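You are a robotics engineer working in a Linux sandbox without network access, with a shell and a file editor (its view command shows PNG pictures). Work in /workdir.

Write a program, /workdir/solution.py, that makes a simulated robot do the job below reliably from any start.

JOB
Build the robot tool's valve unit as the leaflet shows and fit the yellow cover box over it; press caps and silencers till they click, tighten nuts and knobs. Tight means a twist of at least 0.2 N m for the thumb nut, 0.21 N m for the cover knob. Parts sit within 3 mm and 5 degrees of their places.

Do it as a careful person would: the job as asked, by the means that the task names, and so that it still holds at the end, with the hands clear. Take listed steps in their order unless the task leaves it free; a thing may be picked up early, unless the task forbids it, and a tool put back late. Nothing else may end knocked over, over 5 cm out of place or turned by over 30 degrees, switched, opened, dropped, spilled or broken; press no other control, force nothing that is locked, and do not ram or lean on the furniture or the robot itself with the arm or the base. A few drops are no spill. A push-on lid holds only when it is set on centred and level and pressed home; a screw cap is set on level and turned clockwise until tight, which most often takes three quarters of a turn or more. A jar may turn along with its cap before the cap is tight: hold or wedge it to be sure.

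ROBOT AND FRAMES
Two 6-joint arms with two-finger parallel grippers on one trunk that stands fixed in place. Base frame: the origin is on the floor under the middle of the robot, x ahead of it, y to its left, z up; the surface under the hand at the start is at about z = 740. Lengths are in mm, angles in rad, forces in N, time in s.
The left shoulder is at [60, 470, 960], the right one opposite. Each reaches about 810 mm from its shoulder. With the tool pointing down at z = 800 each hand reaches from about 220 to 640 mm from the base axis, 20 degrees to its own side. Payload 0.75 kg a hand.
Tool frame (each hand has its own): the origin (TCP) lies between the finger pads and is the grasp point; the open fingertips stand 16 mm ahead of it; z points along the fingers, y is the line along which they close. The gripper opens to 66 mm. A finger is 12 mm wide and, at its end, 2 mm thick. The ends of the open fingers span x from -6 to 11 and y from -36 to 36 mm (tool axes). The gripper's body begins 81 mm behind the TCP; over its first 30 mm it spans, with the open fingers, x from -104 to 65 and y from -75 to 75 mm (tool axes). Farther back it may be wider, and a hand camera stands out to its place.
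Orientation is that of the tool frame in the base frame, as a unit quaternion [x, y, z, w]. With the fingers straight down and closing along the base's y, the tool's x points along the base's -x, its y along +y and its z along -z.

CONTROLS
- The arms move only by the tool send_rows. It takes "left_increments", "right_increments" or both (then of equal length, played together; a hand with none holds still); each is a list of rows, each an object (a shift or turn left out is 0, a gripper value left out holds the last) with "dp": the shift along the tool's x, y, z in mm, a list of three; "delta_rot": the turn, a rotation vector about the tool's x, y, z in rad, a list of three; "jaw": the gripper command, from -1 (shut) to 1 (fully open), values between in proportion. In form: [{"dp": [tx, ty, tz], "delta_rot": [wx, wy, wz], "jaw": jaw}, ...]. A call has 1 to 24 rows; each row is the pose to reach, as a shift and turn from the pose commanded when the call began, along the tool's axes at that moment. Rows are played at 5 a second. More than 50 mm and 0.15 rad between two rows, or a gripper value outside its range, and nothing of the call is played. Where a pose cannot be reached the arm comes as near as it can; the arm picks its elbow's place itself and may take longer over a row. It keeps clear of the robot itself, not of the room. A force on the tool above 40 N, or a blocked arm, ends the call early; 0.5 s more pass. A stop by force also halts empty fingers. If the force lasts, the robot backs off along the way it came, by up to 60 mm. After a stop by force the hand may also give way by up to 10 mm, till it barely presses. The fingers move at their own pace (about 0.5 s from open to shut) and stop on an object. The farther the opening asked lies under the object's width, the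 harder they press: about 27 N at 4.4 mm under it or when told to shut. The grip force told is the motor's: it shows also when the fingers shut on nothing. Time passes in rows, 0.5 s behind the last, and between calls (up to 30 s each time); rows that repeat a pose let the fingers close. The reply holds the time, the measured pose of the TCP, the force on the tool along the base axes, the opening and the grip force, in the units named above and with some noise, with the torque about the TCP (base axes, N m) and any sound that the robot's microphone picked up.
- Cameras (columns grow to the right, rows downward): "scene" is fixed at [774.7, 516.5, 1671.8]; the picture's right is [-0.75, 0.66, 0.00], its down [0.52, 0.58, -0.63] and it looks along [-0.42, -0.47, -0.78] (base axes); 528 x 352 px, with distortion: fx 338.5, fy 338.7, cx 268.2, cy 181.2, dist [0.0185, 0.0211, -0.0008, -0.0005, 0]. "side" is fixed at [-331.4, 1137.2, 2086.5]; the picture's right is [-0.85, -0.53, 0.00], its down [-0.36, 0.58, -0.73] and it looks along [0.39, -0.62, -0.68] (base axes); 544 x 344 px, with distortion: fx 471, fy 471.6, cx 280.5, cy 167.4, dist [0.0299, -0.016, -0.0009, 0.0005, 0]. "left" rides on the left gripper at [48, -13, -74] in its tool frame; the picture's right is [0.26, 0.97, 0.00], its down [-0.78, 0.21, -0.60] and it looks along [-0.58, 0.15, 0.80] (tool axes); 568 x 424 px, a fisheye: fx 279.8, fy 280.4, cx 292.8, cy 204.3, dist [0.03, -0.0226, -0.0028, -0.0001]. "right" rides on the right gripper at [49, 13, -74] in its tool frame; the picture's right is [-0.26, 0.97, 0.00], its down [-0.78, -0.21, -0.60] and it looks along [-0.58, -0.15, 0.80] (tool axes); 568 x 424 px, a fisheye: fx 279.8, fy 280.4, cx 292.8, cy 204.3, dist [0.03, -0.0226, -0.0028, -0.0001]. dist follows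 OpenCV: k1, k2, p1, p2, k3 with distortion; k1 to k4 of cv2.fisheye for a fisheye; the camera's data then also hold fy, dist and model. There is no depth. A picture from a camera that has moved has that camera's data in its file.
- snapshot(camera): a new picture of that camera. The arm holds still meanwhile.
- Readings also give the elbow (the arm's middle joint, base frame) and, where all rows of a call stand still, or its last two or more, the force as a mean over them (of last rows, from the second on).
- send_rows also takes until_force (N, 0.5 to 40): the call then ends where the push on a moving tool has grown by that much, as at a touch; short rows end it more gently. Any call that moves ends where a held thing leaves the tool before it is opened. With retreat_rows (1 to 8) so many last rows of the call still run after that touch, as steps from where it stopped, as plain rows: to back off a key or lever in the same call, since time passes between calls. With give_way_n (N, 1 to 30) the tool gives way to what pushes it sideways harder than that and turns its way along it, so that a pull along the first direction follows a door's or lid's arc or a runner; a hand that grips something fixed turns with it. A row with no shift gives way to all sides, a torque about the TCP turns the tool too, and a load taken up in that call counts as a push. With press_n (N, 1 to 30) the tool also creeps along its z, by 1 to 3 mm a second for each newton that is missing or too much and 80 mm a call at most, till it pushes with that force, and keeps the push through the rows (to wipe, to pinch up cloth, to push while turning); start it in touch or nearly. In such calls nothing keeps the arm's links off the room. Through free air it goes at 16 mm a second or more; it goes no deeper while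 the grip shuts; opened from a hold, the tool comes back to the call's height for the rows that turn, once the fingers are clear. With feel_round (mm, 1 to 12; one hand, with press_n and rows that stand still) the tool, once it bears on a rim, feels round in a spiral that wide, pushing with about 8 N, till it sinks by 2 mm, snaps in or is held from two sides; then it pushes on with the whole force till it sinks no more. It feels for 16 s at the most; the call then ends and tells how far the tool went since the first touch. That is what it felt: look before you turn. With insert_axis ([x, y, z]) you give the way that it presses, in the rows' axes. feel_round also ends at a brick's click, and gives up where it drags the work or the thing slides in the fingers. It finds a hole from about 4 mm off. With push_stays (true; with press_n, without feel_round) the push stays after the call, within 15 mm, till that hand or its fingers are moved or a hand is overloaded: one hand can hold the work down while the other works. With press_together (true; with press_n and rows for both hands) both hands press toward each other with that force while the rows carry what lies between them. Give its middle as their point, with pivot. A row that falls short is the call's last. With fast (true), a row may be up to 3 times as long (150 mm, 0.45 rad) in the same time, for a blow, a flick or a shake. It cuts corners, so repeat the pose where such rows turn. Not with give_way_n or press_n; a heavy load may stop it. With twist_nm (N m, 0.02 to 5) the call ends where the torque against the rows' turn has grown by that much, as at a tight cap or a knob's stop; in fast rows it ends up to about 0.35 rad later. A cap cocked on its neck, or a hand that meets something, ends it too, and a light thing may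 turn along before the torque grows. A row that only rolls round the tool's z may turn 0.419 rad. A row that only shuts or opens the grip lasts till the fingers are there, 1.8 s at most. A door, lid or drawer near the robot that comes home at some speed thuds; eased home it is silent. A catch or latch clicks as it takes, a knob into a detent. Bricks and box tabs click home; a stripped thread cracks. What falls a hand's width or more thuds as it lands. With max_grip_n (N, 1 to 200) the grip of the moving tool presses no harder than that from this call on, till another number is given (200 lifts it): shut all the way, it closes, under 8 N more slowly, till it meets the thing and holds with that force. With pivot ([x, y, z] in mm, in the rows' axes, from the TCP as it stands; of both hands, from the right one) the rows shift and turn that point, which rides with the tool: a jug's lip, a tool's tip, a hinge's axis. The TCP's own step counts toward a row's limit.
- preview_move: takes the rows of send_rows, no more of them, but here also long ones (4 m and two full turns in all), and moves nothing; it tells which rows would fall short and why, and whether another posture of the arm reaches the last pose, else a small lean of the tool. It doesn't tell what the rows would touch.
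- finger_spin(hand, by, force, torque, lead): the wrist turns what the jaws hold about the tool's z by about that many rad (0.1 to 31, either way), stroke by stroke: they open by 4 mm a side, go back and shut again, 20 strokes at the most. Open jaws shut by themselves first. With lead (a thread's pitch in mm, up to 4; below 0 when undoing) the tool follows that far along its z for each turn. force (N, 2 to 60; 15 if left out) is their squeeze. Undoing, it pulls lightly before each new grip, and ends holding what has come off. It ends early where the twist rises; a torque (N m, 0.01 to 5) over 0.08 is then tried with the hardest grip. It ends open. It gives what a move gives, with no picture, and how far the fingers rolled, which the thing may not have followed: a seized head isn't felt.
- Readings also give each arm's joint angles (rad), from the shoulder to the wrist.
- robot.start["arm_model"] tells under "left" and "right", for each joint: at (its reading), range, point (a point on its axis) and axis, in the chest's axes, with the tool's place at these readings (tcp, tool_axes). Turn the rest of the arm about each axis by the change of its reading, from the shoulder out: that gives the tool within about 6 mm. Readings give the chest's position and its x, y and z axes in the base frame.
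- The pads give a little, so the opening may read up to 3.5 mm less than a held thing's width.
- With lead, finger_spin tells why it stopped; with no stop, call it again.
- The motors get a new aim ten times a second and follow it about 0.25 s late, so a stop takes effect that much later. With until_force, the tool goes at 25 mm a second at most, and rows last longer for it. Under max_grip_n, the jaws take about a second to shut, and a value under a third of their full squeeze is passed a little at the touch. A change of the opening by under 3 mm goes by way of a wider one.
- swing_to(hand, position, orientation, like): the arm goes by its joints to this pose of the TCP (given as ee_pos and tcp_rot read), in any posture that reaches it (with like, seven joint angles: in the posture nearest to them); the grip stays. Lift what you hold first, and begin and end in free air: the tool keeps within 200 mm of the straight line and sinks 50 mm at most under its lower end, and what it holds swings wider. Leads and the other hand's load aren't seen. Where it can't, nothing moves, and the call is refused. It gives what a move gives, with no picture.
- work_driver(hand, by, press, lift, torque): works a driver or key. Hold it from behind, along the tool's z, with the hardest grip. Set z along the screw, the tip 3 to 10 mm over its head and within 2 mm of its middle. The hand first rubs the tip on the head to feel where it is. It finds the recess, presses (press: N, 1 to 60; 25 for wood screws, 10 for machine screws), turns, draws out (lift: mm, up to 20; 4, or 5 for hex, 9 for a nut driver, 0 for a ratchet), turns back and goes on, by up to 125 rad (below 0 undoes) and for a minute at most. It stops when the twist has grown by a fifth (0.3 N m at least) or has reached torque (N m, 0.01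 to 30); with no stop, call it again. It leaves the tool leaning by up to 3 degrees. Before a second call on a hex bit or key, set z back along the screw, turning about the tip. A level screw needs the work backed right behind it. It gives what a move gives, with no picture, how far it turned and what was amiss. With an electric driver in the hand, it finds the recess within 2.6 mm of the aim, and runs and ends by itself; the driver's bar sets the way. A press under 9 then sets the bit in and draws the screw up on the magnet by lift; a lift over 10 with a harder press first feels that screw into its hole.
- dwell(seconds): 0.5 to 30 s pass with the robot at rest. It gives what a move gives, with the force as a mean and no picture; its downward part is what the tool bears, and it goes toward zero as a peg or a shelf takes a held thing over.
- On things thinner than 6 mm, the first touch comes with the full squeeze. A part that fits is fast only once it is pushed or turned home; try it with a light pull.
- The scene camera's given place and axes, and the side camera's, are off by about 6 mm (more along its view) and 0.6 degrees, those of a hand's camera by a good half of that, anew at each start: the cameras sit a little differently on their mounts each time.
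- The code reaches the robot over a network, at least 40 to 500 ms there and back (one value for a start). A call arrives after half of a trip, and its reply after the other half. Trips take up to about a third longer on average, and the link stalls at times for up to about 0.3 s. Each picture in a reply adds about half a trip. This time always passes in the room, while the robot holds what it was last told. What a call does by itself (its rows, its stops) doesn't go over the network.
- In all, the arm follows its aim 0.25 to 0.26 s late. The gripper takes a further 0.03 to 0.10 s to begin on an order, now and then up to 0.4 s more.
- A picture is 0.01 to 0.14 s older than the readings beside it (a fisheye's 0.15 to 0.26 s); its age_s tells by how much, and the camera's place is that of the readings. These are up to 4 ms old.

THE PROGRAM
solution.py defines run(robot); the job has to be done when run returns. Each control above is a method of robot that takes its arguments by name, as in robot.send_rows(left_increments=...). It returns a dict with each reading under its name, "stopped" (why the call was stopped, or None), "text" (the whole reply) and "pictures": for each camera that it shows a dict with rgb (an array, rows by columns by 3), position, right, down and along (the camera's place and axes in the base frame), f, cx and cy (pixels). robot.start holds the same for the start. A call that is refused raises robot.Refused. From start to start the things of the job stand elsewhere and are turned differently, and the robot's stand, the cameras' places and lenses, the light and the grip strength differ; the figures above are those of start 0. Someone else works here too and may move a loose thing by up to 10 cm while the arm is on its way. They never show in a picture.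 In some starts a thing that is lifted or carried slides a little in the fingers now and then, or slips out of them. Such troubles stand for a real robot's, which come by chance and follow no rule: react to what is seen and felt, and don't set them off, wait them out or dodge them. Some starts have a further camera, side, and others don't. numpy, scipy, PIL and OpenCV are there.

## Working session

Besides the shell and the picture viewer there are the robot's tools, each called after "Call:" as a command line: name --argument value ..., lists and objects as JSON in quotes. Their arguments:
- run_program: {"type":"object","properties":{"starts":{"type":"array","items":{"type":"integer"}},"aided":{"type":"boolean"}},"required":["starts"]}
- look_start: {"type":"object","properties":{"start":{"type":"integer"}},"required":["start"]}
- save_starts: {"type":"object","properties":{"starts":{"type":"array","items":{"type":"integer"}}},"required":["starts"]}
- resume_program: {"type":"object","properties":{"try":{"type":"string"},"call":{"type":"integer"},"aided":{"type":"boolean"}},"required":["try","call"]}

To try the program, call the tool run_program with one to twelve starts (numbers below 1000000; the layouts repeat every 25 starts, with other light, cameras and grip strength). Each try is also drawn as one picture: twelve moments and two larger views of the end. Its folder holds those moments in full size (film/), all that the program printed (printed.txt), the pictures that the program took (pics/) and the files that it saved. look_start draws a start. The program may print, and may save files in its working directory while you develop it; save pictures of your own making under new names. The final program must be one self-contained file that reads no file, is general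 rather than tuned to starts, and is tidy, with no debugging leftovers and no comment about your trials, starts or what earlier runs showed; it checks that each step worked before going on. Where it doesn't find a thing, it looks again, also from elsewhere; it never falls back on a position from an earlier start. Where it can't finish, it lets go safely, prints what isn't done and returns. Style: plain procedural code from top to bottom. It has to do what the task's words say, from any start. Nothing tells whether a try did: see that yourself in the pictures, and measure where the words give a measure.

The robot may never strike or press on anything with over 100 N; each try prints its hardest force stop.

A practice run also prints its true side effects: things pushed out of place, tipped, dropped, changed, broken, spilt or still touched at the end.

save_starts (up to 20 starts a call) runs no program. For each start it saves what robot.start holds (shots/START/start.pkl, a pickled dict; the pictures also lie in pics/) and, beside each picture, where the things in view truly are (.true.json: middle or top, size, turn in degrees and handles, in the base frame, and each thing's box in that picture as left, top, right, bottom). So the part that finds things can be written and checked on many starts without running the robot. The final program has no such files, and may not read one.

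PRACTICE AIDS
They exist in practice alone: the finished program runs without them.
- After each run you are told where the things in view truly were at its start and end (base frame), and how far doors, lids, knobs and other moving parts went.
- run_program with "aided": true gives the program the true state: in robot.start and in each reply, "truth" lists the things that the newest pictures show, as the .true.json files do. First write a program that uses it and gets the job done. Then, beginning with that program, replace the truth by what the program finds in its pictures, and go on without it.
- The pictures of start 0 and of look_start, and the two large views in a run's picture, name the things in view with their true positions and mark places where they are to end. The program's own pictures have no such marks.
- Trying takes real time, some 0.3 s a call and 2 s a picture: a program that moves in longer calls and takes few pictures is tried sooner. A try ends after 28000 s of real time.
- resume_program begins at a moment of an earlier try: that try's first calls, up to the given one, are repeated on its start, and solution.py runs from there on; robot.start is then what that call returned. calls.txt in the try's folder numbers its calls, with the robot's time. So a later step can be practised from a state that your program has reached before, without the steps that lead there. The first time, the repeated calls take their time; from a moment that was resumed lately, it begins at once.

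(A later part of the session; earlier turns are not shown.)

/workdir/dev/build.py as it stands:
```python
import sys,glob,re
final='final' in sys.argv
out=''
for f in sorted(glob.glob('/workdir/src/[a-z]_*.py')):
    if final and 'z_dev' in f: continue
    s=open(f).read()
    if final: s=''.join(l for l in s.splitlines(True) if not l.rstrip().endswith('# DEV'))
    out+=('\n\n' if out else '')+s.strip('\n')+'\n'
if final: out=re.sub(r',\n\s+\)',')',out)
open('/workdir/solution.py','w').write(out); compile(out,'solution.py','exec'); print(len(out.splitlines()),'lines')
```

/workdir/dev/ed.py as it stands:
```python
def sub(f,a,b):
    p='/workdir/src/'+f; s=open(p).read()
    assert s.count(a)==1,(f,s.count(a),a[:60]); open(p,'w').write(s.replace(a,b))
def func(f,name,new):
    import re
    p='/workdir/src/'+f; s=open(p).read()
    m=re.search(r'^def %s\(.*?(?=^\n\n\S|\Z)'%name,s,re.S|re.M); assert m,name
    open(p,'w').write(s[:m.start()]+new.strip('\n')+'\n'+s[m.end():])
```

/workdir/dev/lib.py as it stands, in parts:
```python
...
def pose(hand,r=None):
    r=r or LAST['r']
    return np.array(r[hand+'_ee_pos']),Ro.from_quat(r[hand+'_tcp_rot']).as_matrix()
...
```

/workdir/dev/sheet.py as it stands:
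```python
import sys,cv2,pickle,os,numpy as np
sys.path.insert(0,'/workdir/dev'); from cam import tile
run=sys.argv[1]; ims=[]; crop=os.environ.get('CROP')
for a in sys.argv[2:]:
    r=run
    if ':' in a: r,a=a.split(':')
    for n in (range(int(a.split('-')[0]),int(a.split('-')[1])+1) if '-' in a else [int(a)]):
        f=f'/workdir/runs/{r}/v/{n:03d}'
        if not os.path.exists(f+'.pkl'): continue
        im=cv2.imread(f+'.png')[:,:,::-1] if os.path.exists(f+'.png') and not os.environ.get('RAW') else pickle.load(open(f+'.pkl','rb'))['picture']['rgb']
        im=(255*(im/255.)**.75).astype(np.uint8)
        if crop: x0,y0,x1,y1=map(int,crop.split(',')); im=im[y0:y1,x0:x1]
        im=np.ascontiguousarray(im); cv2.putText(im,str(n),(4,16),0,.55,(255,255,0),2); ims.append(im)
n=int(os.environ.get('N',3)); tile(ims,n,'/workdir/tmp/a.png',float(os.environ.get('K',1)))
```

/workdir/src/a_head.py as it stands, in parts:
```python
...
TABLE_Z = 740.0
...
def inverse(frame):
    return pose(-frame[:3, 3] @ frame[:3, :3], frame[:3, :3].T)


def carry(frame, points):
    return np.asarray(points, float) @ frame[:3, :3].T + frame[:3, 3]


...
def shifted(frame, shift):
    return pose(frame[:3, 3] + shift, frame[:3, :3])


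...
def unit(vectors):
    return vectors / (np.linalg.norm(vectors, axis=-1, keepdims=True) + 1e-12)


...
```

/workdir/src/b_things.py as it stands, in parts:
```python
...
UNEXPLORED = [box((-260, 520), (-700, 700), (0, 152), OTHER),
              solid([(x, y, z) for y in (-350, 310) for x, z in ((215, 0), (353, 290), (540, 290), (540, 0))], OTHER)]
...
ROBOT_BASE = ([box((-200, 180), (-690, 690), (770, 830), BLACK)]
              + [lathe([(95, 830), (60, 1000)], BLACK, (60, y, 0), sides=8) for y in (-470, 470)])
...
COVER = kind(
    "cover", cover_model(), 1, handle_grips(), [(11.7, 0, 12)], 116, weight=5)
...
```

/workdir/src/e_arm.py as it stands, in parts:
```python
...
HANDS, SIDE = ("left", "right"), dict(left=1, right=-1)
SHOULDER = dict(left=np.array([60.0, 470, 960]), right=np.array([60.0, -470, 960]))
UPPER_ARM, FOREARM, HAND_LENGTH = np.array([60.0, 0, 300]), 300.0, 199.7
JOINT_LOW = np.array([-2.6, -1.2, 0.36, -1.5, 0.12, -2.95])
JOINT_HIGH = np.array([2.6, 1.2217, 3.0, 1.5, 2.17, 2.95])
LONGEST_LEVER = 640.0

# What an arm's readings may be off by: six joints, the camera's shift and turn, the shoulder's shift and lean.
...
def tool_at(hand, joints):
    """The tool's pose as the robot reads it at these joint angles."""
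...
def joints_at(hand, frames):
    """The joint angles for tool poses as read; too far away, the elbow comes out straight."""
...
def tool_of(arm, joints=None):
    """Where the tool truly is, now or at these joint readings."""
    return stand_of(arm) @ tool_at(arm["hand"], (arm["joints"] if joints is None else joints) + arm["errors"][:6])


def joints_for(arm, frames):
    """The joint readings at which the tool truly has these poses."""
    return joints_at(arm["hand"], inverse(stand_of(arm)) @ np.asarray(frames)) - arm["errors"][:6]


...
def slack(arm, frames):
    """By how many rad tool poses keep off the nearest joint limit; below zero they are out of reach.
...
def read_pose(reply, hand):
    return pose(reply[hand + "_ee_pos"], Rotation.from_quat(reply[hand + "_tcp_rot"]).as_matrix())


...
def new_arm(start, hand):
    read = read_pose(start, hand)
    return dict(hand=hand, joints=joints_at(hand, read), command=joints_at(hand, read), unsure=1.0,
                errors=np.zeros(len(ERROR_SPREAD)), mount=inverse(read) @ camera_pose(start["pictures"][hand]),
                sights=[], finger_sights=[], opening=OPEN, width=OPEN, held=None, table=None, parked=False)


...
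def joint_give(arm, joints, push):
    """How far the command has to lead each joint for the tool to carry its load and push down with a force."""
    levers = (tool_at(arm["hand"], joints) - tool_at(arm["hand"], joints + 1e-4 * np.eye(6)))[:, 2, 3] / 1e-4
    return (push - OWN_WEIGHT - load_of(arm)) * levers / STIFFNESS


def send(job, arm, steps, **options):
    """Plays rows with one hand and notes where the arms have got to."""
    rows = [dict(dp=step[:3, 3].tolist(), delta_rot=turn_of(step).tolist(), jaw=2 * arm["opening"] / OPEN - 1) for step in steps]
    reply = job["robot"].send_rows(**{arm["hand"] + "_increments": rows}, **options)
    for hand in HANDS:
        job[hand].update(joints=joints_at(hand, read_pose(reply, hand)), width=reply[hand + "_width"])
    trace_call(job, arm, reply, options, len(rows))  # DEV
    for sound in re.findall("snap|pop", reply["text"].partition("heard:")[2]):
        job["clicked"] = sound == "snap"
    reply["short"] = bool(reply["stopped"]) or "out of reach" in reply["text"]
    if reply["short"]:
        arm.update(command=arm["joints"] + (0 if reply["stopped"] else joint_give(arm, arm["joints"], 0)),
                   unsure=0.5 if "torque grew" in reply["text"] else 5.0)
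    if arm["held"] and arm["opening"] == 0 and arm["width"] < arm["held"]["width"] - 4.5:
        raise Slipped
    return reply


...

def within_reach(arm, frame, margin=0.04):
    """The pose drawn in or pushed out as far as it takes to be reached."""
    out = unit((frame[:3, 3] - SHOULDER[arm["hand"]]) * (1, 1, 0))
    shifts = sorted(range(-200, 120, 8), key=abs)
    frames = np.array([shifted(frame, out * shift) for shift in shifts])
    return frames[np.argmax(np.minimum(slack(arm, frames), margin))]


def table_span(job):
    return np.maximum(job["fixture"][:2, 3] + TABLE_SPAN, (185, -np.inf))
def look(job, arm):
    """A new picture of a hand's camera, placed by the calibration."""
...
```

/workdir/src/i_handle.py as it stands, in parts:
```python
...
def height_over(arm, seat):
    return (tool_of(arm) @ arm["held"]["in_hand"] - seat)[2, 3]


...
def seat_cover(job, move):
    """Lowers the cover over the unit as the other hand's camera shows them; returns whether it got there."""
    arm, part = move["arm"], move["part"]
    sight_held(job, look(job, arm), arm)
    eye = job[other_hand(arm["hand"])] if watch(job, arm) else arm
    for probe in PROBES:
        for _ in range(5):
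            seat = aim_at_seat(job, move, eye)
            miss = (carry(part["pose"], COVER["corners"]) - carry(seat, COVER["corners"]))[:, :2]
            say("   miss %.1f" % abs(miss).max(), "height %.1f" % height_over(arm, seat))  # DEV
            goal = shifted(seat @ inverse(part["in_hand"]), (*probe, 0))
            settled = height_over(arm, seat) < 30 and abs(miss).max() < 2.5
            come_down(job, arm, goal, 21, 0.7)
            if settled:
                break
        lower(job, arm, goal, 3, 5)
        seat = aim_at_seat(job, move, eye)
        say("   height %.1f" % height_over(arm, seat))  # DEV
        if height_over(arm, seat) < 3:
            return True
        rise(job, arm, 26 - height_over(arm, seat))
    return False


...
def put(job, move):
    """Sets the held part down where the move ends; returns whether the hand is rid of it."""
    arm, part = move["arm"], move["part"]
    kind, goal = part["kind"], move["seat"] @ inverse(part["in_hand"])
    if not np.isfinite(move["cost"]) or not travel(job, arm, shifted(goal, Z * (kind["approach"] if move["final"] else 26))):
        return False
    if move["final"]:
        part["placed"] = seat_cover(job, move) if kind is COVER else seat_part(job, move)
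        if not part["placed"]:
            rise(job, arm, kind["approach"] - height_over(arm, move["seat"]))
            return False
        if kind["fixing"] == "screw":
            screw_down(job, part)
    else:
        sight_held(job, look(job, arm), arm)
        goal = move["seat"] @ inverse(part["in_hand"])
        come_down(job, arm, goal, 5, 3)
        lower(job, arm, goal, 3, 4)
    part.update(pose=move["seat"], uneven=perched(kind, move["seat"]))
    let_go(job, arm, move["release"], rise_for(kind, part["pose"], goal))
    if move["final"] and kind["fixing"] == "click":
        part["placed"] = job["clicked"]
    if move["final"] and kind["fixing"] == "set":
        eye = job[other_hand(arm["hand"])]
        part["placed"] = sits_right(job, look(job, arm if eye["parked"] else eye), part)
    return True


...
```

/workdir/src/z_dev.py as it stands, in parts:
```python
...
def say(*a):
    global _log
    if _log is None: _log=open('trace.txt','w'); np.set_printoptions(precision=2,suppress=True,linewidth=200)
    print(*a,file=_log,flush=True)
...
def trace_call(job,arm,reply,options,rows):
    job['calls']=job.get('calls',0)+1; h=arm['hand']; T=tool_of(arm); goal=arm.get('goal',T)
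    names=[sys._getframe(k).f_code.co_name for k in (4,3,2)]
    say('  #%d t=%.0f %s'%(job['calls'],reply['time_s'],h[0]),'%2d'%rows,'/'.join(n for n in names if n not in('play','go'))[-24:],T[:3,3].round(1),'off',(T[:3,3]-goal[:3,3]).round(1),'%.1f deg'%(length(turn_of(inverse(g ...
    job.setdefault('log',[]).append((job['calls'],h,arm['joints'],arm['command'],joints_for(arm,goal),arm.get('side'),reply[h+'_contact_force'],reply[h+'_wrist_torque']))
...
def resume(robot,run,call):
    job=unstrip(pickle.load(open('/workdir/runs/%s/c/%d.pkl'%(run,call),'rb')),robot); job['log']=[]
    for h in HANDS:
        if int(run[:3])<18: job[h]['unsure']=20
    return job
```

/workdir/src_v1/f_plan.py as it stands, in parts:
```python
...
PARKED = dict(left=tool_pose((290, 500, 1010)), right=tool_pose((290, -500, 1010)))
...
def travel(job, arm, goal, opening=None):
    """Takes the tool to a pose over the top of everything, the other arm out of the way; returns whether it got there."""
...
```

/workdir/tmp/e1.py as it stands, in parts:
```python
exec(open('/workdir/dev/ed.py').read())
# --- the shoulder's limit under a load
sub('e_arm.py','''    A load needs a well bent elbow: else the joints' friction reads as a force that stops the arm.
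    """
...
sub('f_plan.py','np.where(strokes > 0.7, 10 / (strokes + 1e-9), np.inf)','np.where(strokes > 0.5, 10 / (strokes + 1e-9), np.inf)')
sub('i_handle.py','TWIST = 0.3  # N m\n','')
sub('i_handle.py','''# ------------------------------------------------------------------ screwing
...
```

View /workdir/tmp/a.png

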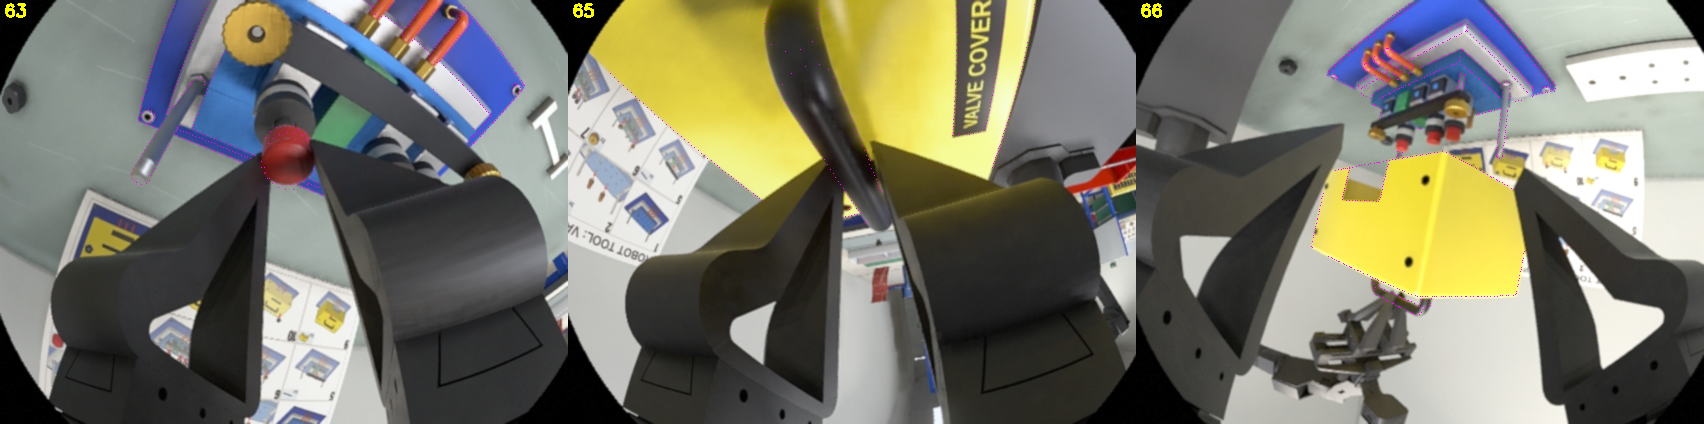

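```bash
cd /workdir && RAW=1 CROP=100,50,240,200 K=4 N=1 python dev/sheet.py 028_start600 63; for r in runs/02[2-8]_start*; do awk -v r=$(basename $r) '/^== plan/{c=($3=="cover" && $7=="final")} c&&/fit cover/{f=$0} c&&/^   height/{h=h" "$2; g=f} c&&/CHECKPOINT/{sub(/.*cover /,"",f); sub(/\] \[.*/,"]",f); print r, "h",h, f; c=0; h=""}' $r/trace.txt; done
```

```text
025_start400 h  0.1 0.79 217 [-1.    0.88 -0.03 -0.13  0.22 -0.06]
025_start401 h  -0.1 0.76 247 [-0.98  0.65 -0.25  0.09  0.25 -0.25]
025_start402 h  0.5 0.82 262 [ 0.4  -1.05  0.55 -0.02  0.07 -0.  ]
025_start405 h  -0.1 0.73 237 [-1.56  0.44 -0.2   0.13  0.32 -0.33]
025_start406 h  0.0 0.78 252 [-0.98  0.34 -0.06 -0.    0.2  -0.03]
025_start412 h  -0.0 0.80 224 [-0.82  0.15 -0.06  0.1   0.27 -0.62]
025_start413 h  0.2 0.77 235 [-0.91  0.03  0.06  0.07  0.27 -0.09]
025_start416 h  0.3 0.85 280 [-0.61 -0.31  0.07  0.06  0.05  0.08]
025_start418 h  0.0 0.78 276 [-0.47  0.72  0.01 -0.07  0.11 -0.09]
025_start419 h  -0.0 0.80 218 [-1.12 -0.1   0.04  0.16  0.22 -0.59]
025_start421 h  0.0 0.78 212 [-1.84  0.48 -0.18  0.09  0.22 -0.06]
025_start422 h  0.0 0.73 233 [-1.45  0.8   0.01 -0.01  0.39 -0.26]
027_start503 h  0.6 0.88 247 [-0.53 -0.25  0.81  0.19 -0.01 -0.1 ]
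027_start504 h  0.2 0.82 272 [-1.52 -0.03  0.35  0.03  0.08  0.23]
027_start507 h  0.3 0.85 277 [ 0.45  0.87  0.14  0.12  0.02 -0.21]
027_start508 h  0.1 0.83 273 [-0.54 -1.06  0.21  0.05  0.11  0.01]
027_start509 h  -0.1 0.85 254 [-0.28 -0.6   0.44  0.16  0.09  0.03]
027_start510 h  0.2 0.81 254 [-0.54 -0.94  0.24  0.03  0.06  0.13]
027_start511 h  0.1 0.88 292 [0.34 0.02 0.09 0.13 0.11 0.2 ]
027_start514 h  0.2 0.70 232 [ 0.02  0.44  0.35  0.07  0.17 -0.05]
027_start515 h  0.5 0.88 240 [-0.54 -0.73  0.35 -0.02  0.05 -0.13]
027_start517 h  0.4 0.85 237 [-1.11  0.01  0.42 -0.03  0.14  0.27]
027_start520 h  0.3 0.70 213 [ 0.41 -1.    0.34 -0.04  0.21 -0.15]
027_start523 h  0.1 0.87 261 [-0.4  -0.81  0.2   0.05  0.12  0.09]
028_start600 h  2.1 0.75 232 [-0.32 -1.4   2.19 -0.26 -1.54 -0.08]
028_start602 h  0.3 0.88 260 [ 0.66 -0.9   0.21 -0.    0.03  0.1 ]
028_start605 h  -0.1 0.74 241 [-0.33  1.02 -0.11 -0.01  0.14 -0.25]
028_start606 h  0.3 0.83 236 [-1.13  0.86  0.25  0.03  0.17 -0.  ]
028_start610 h  0.5 0.78 255 [ 0.7   0.85  0.09 -0.05  0.12  0.06]
028_start613 h  -0.1 0.74 224 [-0.56  0.87 -0.18  0.06  0.35 -0.13]
028_start614 h  0.3 0.87 272 [-1.16 -0.78  0.28 -0.11  0.19  0.1 ]
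028_start616 h  0.1 0.87 267 [-0.73 -0.4  -0.04 -0.06  0.07  0.06]
028_start619 h  -0.2 0.78 232 [ 0.65 -0.03 -0.34 -0.    0.37  0.11]
028_start621 h  -0.0 0.81 211 [-0.53 -0.33 -0.31  0.08  0.2  -0.03]
028_start624 h  0.7 0.92 262 [ 0.06 -0.23  0.44  0.1   0.06  0.15]
```

View /workdir/tmp/a.png

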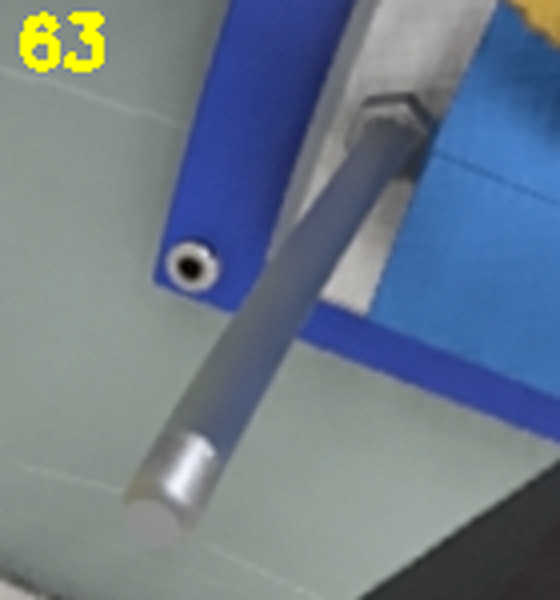

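```bash
cd /workdir && cat dev/build_with.sh && python - <<'E'
exec(open('dev/ed.py').read())
sub('i_handle.py','''        say("   height %.1f" % height_over(arm, seat))  # DEV
        if height_over(arm, seat) < 3:
            return True
''','''        gap = (carry(part["pose"], COVER["corners"]) - carry(seat, COVER["corners"]))[:, 2].max()
        say("   height %.1f" % height_over(arm, seat), "gap %.1f" % gap)  # DEV
        if gap < 2.2:
            return True
''')
sub('i_handle.py','''look(job, arm if eye["parked"] else eye), part)''','''look(job, eye if kind is COVER and not eye["parked"] else arm), part)''')
func('e_arm.py','within_reach','''
def within_reach(arm, frame, margin=0.04):
    """The pose drawn in or pushed out as far as it takes to be reached; the elbow keeps a wider margin than the other joints."""
    out = unit((frame[:3, 3] - SHOULDER[arm["hand"]]) * (1, 1, 0))
    shifts = sorted(range(-200, 120, 4), key=abs)
    frames = np.array([shifted(frame, out * shift) for shift in shifts])
    free = np.minimum(slack(arm, frames), (joints_for(arm, frames)[:, 2] - JOINT_LOW[2]) / 5)
    return frames[np.argmax(np.minimum(free, margin))]
''')
sub('e_arm.py','''def send(job, arm, steps, **options):''','''def note_readings(job, reply):
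    for hand in HANDS:
        job[hand].update(joints=joints_at(hand, read_pose(reply, hand)), width=reply[hand + "_width"])
    for sound in re.findall("snap|pop", reply["text"].partition("heard:")[2]):
        job["clicked"] = sound == "snap"


def bend_elbow(job, arm):
    """Swings an elbow back that has gone straight or through to the other side, from where rows cannot draw the hand in."""
    joints = arm["joints"] + (0.46 - arm["joints"][2]) * np.array([0, -0.5, 1, 0, -0.5, 0])
    arm.update(command=np.minimum(joints + joint_give(arm, joints, 0), JOINT_HIGH), unsure=1.0)
    goal = tool_at(arm["hand"], arm["command"])
    reply = job["robot"].swing_to(hand=arm["hand"], position=goal[:3, 3].tolist(), like=np.insert(arm["command"], 2, 0).tolist(),
                                  orientation=Rotation.from_matrix(goal[:3, :3]).as_quat().tolist())
    note_readings(job, reply)
    trace_call(job, arm, reply, "ELBOW %s" % reply[arm["hand"] + "_joint angles"], 0)  # DEV


def send(job, arm, steps, **options):''')
sub('e_arm.py','''    for hand in HANDS:
        job[hand].update(joints=joints_at(hand, read_pose(reply, hand)), width=reply[hand + "_width"])
    trace_call(job, arm, reply, options, len(rows))  # DEV
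    for sound in re.findall("snap|pop", reply["text"].partition("heard:")[2]):
        job["clicked"] = sound == "snap"
''','''    note_readings(job, reply)
    trace_call(job, arm, reply, options, len(rows))  # DEV
''')
sub('e_arm.py','''    if arm["held"] and arm["opening"] == 0 and''','''    if reply[arm["hand"] + "_joint angles"][3] < STRAIGHT_ELBOW:
        reply["short"] = True
        bend_elbow(job, arm)
    if arm["held"] and arm["opening"] == 0 and''')
sub('e_arm.py','''LONGEST_LEVER = 640.0
''','''LONGEST_LEVER, STRAIGHT_ELBOW = 640.0, 0.22
''')
E
cat > dev/x_elbow.py <<'E'
def run(robot):
    fixture = pose((433,100,TABLE_Z))
    job = dict(robot=robot, fixture=fixture, parts=[], clicked=False, others=[(ROBOT_BASE, np.eye(4)), (UNEXPLORED, fixture)], **{hand: new_arm(robot.start, hand) for hand in HANDS})
    arm=job['right']
    for J in ([1.0,0.702,0.6,0,2.0,0.02],[1.2,0.927,0.5,-0.27,1.95,1.8]):
        J=np.array(J); travel(job,arm,tool_of(arm,J))
        F=J+(0.06-J[2])*np.array([0,-.5,1,0,-.5,0]); F[4]=min(F[4],2.15); G=tool_at('right',F)
        try:
            r=robot.swing_to(hand='right',position=G[:3,3].tolist(),orientation=Rotation.from_matrix(G[:3,:3]).as_quat().tolist(),like=np.insert(F,2,0).tolist())
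            say(F,r['text']); note_readings(job,r); arm['command']=joints_at('right',G)
        except robot.Refused as e: say('refused',e)
        try:
            say(travel(job,arm,PARKED['right']))
        except robot.Refused as e: say('refused',e)
    # pushed out by rows
    J=np.array([1.0,0.75,0.6,0,1.9,0.02]); travel(job,arm,tool_of(arm,J))
    T=tool_at('right',arm['command']); out=unit(T[:3,3]-HAND_LENGTH*T[:3,2]-SHOULDER['right'])
    r=send(job,arm,[inverse(T)@shifted(T,out*k) for k in (5,10,15)]); say(r['text'])
    say(travel(job,arm,PARKED['right']))
E
dev/build_with.sh dev/x_elbow.py
```

```text
#!/bin/bash
cd /workdir; python dev/build.py; cat $1 >> solution.py
2186 lines
```

Call:
run_program --starts '[601]' --aided true

```text
start 601: the program ran to its end; ended at 40 s after 11 calls; force stops 0; side effects: none; picture: runs/029_start601/film.png
truly, at the start (base frame, mm): air valve middle [416.0, 479.0, 774.0], turned -70.0 degrees; solenoid coil middle [627.0, 370.0, 752.0], turned -122.0 degrees; air valve middle [408.0, 415.0, 774.0], turned -93.0 degrees; solenoid coil middle [453.0, 351.0, 752.0], turned 12.0 degrees; air valve middle [633.0, 502.0, 774.0], turned 5.0 degrees; solenoid coil middle [610.0, 235.0, 752.0], turned -13.0 degrees; blanking block middle [624.0, 141.0, 758.0], turned -58.0 degrees; clamp bar middle [305.0, 309.0, 756.0], turned -118.0 degrees; yellow cover middle [531.0, -329.0, 815.0], turned -58.0 degrees; coil cap middle [286.0, 157.0, 746.0], turned 48.0 degrees; coil cap middle [416.0, 587.0, 746.0], turned -135.0 degrees; coil cap middle [350.0, 427.0, 746.0], turned 148.0 degrees; thumb nut middle [287.0, -44.0, 747.0], turned -35.0 degrees; exhaust silencer middle [566.0, 6.0,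 759.0], turned 102.0 degrees; cover knob middle [439.0, -78.0, 749.0], turned -157.0 degrees; thumb nut middle [273.0, 56.0, 747.0], turned -72.0 degrees
truly, at the end (base frame, mm): air valve middle [416.0, 479.0, 774.0], turned -70.0 degrees; solenoid coil middle [627.0, 370.0, 752.0], turned -122.0 degrees; air valve middle [408.0, 415.0, 774.0], turned -93.0 degrees; solenoid coil middle [453.0, 351.0, 752.0], turned 12.0 degrees; air valve middle [633.0, 502.0, 774.0], turned 5.0 degrees; solenoid coil middle [610.0, 235.0, 752.0], turned -13.0 degrees; blanking block middle [624.0, 141.0, 758.0], turned -58.0 degrees; clamp bar middle [305.0, 309.0, 756.0], turned -118.0 degrees; yellow cover middle [531.0, -329.0, 815.0], turned -58.0 degrees; coil cap middle [286.0, 157.0, 746.0], turned 48.0 degrees; coil cap middle [416.0, 587.0, 746.0], turned -135.0 degrees; coil cap middle [350.0, 427.0, 746.0], turned 148.0 degrees; thumb nut middle [287.0, -44.0, 747.0], turned -35.0 degrees; exhaust silencer middle [566.0, 6.0, 759.0], turned 102.0 degrees; cover knob middle [439.0, -78.0, 749.0], turned -157.0 degrees; thumb nut middle [273.0, 56.0, 747.0], turned -72.0 degrees
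```

```bash
cd /workdir && grep -v "^left_\|^chest" runs/029_start601/trace.txt | cut -c1-330
```

```text
  #1 t=3 l 10 travel/travel [ 289.7  499.9 1013.5] off [-0.3 -0.1  3.5] 0.9 deg F [9. 2. 4.] Tz -0.02 w 66.3 g 0.1   
  #2 t=6 r 10 run/travel [ 327.6  -54.8 1040.9] off [-0.9 -2.9  8. ] 0.9 deg F [ 1.  2. -3.] Tz 0.01 w 66.0 g 0.1   
[1.   0.97 0.06 0.   2.15 0.02] time_s: 7.6
right_ee_pos: [347.8, -23.8, 1024.7]
right_tcp_rot: [-0.469, 0.882, -0.016, -0.029]
right_contact_force: [-0.9, -1.1, 2.2]
right_wrist_torque: [-0.12, 0.22, 0.04]
right_width: 66.0
right_finger_force: 0.1
right_joint angles: [0.998, 0.876, 0.0, 0.291, 0.0, 2.042, 0.019]
right_elbow: [206.3, -244.7, 1105.4]
  #3 t=13 r 21 run/travel [ 289.5 -498.8 1011. ] off [-0.5  1.2  1. ] 0.4 deg F [ 9. -0.  3.] Tz -0.02 w 66.0 g 0.0   
True
  #4 t=19 r 24 run/travel [297.4   1.9 946.6] off [ 0.9  0.2 -0.9] 0.1 deg F [ -9. -21.  -3.] Tz 0.11 w 66.0 g 0.1   
[ 1.2   1.15  0.06 -0.27  2.15  1.8 ] time_s: 20.1
right_ee_pos: [294.9, 9.8, 938.4]
right_tcp_rot: [0.346, 0.923, -0.124, 0.111]
right_contact_force: [-6.1, -14.9, -1.5]
right_wrist_torque: [0.15, -0.18, 0.07]
right_width: 66.0
right_finger_force: 0.0
right_joint angles: [1.199, 1.021, 0.0, 0.344, -0.248, 2.014, 1.834]
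right_elbow: [164.7, -201.3, 1068.1]
  #5 t=26 r 24 run/travel [ 290.2 -499.1 1010.4] off [0.2 0.9 0.4] 0.3 deg F [ 8. -1.  3.] Tz -0.01 w 66.0 g 0.1   
  #6 t=27 r  1 run/travel [ 289.6 -499.  1009.8] off [-0.4  1.  -0.2] 0.2 deg F [ 8. -1.  3.] Tz -0.02 w 66.0 g 0.1   
True
  #7 t=33 r 21 run/travel [ 338.2  -32.5 1008. ] off [-2.5  0.4  2.2] 0.5 deg F [-12. -19.  -7.] Tz -0.04 w 66.0 g 0.0   
  #8 t=34 r  3 _run_code/<module>/run [ 343.8  -23.5 1012.1] off [3.1 9.4 6.3] 0.5 deg F [ -6. -10.  -3.] Tz -0.01 w 66.0 g 0.0   right hand out of reach, approached as far as the arm can: row 3 (row 3: the arm is stretched; short by 4.0 mm and 0.0 rad)
time_s: 34.3
right_ee_pos: [343.8, -23.5, 1012.1]
right_tcp_rot: [-0.472, 0.88, -0.023, -0.049]
right_contact_force: [-6.3, -10.2, -2.6]
right_wrist_torque: [0.2, -0.24, -0.01]
right_width: 66.0
right_finger_force: 0.0
right_joint angles: [1.002, 0.901, 0.0, 0.291, 0.007, 2.058, 0.019]
right_elbow: [209.0, -239.9, 1099.9]
right hand out of reach, approached as far as the arm can: row 3 (row 3: the arm is stretched; short by 4.0 mm and 0.0 rad)
right joints allow a turn about the tool's z of: [2.967, -2.967]
  #9 t=40 r 21 run/travel [ 288.8 -500.4 1008.1] off [-1.2 -0.4 -1.9] 0.5 deg F [ 8. -1.  3.] Tz 0.0 w 66.0 g 0.1   
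True
```

```bash
cd /workdir && cat > dev/x_elbow.py <<'E'
def run(robot):
    job=resume(robot,'028_start601',56); arm=job['right']
    r=robot.dwell(seconds=0.5); say(r['text']); note_readings(job,r)
    for h in HANDS: job[h]['command']=job[h]['joints']+joint_give(job[h],job[h]['joints'],0)
    try:
        say(travel(job,arm,PARKED['right']))
    except robot.Refused as e: say('refused',e)
E
dev/build_with.sh dev/x_elbow.py
```

```text
2186 lines
```

Call:
resume_program --try "028_start601" --call 35

```text
start 601: the program ran to its end; ended at 89 s after 6 calls; force stops 1, the hardest at 40 N; side effects: none; picture: runs/030_start601/film.png
truly, at the start (base frame, mm): air valve middle [416.0, 479.0, 774.0], turned -70.0 degrees; solenoid coil middle [627.0, 370.0, 752.0], turned -122.0 degrees; air valve middle [408.0, 415.0, 774.0], turned -93.0 degrees; solenoid coil middle [453.0, 351.0, 752.0], turned 12.0 degrees; air valve middle [633.0, 502.0, 774.0], turned 5.0 degrees; solenoid coil middle [610.0, 235.0, 752.0], turned -13.0 degrees; blanking block middle [624.0, 141.0, 758.0], turned -58.0 degrees; clamp bar middle [305.0, 309.0, 756.0], turned -118.0 degrees; yellow cover middle [531.0, -329.0, 815.0], turned -58.0 degrees; coil cap middle [286.0, 157.0, 746.0], turned 48.0 degrees; coil cap middle [416.0, 587.0, 746.0], turned -135.0 degrees; coil cap middle [350.0, 427.0, 746.0], turned 148.0 degrees; thumb nut middle [287.0, -44.0, 747.0], turned -35.0 degrees; exhaust silencer middle [566.0, 6.0, 759.0], turned 102.0 degrees; cover knob middle [439.0, -78.0, 749.0], turned -157.0 degrees; thumb nut middle [273.0, 56.0, 747.0], turned -72.0 degrees
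truly, at the end (base frame, mm): air valve middle [416.0, 479.0, 774.0], turned -70.0 degrees; solenoid coil middle [627.0, 370.0, 752.0], turned -122.0 degrees; air valve middle [408.0, 415.0, 774.0], turned -93.0 degrees; solenoid coil middle [453.0, 351.0, 752.0], turned 12.0 degrees; air valve middle [633.0, 502.0, 774.0], turned 5.0 degrees; solenoid coil middle [610.0, 235.0, 752.0], turned -13.0 degrees; blanking block middle [624.0, 141.0, 758.0], turned -58.0 degrees; clamp bar middle [305.0, 309.0, 756.0], turned -118.0 degrees; yellow cover middle [531.0, -329.0, 815.0], turned -58.0 degrees; coil cap middle [286.0, 157.0, 746.0], turned 48.0 degrees; coil cap middle [416.0, 587.0, 746.0], turned -135.0 degrees; coil cap middle [350.0, 427.0, 746.0], turned 148.0 degrees; thumb nut middle [287.0, -44.0, 747.0], turned -35.0 degrees; exhaust silencer middle [566.0, 6.0, 759.0], turned 102.0 degrees; cover knob middle [439.0, -78.0, 749.0], turned -157.0 degrees; thumb nut middle [273.0, 56.0, 747.0], turned -72.0 degrees
```

```bash
cd /workdir && d=$(ls -d runs/030*); echo $d; grep -v "^left_\|^chest" $d/trace.txt | cut -c1-330
```

```text
runs/030_start601
time_s: 74.8
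right_ee_pos: [357.7, -2.4, 1020.8]
right_tcp_rot: [0.189, 0.979, 0.048, -0.059]
right_contact_force: [7.6, 10.2, 8.6]
right_mean force: [7.45, 11.12, 9.48]
right_wrist_torque: [0.18, -0.2, -0.06]
right_width: 66.0
right_finger_force: 0.1
right_joint angles: [0.951, 1.012, 0.0, 0.037, 0.166, 2.049, 1.412]
right_elbow: [224.6, -234.8, 1068.7]
  #57 t=76 r 22 run/travel [ 378.9  -17.1 1018.6] off [ 88.9 482.9   8.6] 27.2 deg F [3. 5. 2.] Tz -0.02 w 66.0 g 0.1   right hand out of reach, approached as far as the arm can: row 1 (row 1: joint 3 at its end (1 is at the shoulder); short by 12.0 mm and 0.017 rad)
  #58 t=78 r  0 travel/send [ 377.4  -19.3 1024.5] off [ 87.4 480.7  14.5] 27.3 deg F [ 8. 12. 10.] Tz -0.08 w 66.0 g 0.1 ELBOW [0.909, 0.998, 0.0, 0.035, 0.166, 2.079, 1.374]  
  #59 t=83 r 21 run/travel [ 576.9 -469.5 1066.6] off [286.9  30.5  56.6] 4.9 deg F [14.  0.  7.] Tz -0.08 w 66.0 g 0.1  stopped in row 21 (right hand): the force on the tool passed its limit at 40 N (the readings are from after the stop); the commanded pose is now the measured one 
  #60 t=84 r  0 travel/send [ 575.4 -467.6 1072.9] off [285.4  32.4  62.9] 4.9 deg F [5. 0. 7.] Tz -0.01 w 66.0 g 0.0 ELBOW [-0.026, 0.86, 0.0, 0.136, 0.108, 2.176, 0.014]  
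  #61 t=89 r 16 run/travel [ 289.4 -500.3 1010. ] off [-0.6 -0.3 -0. ] 0.2 deg F [ 9. -0.  3.] Tz 0.01 w 66.0 g 0.1   
True
```

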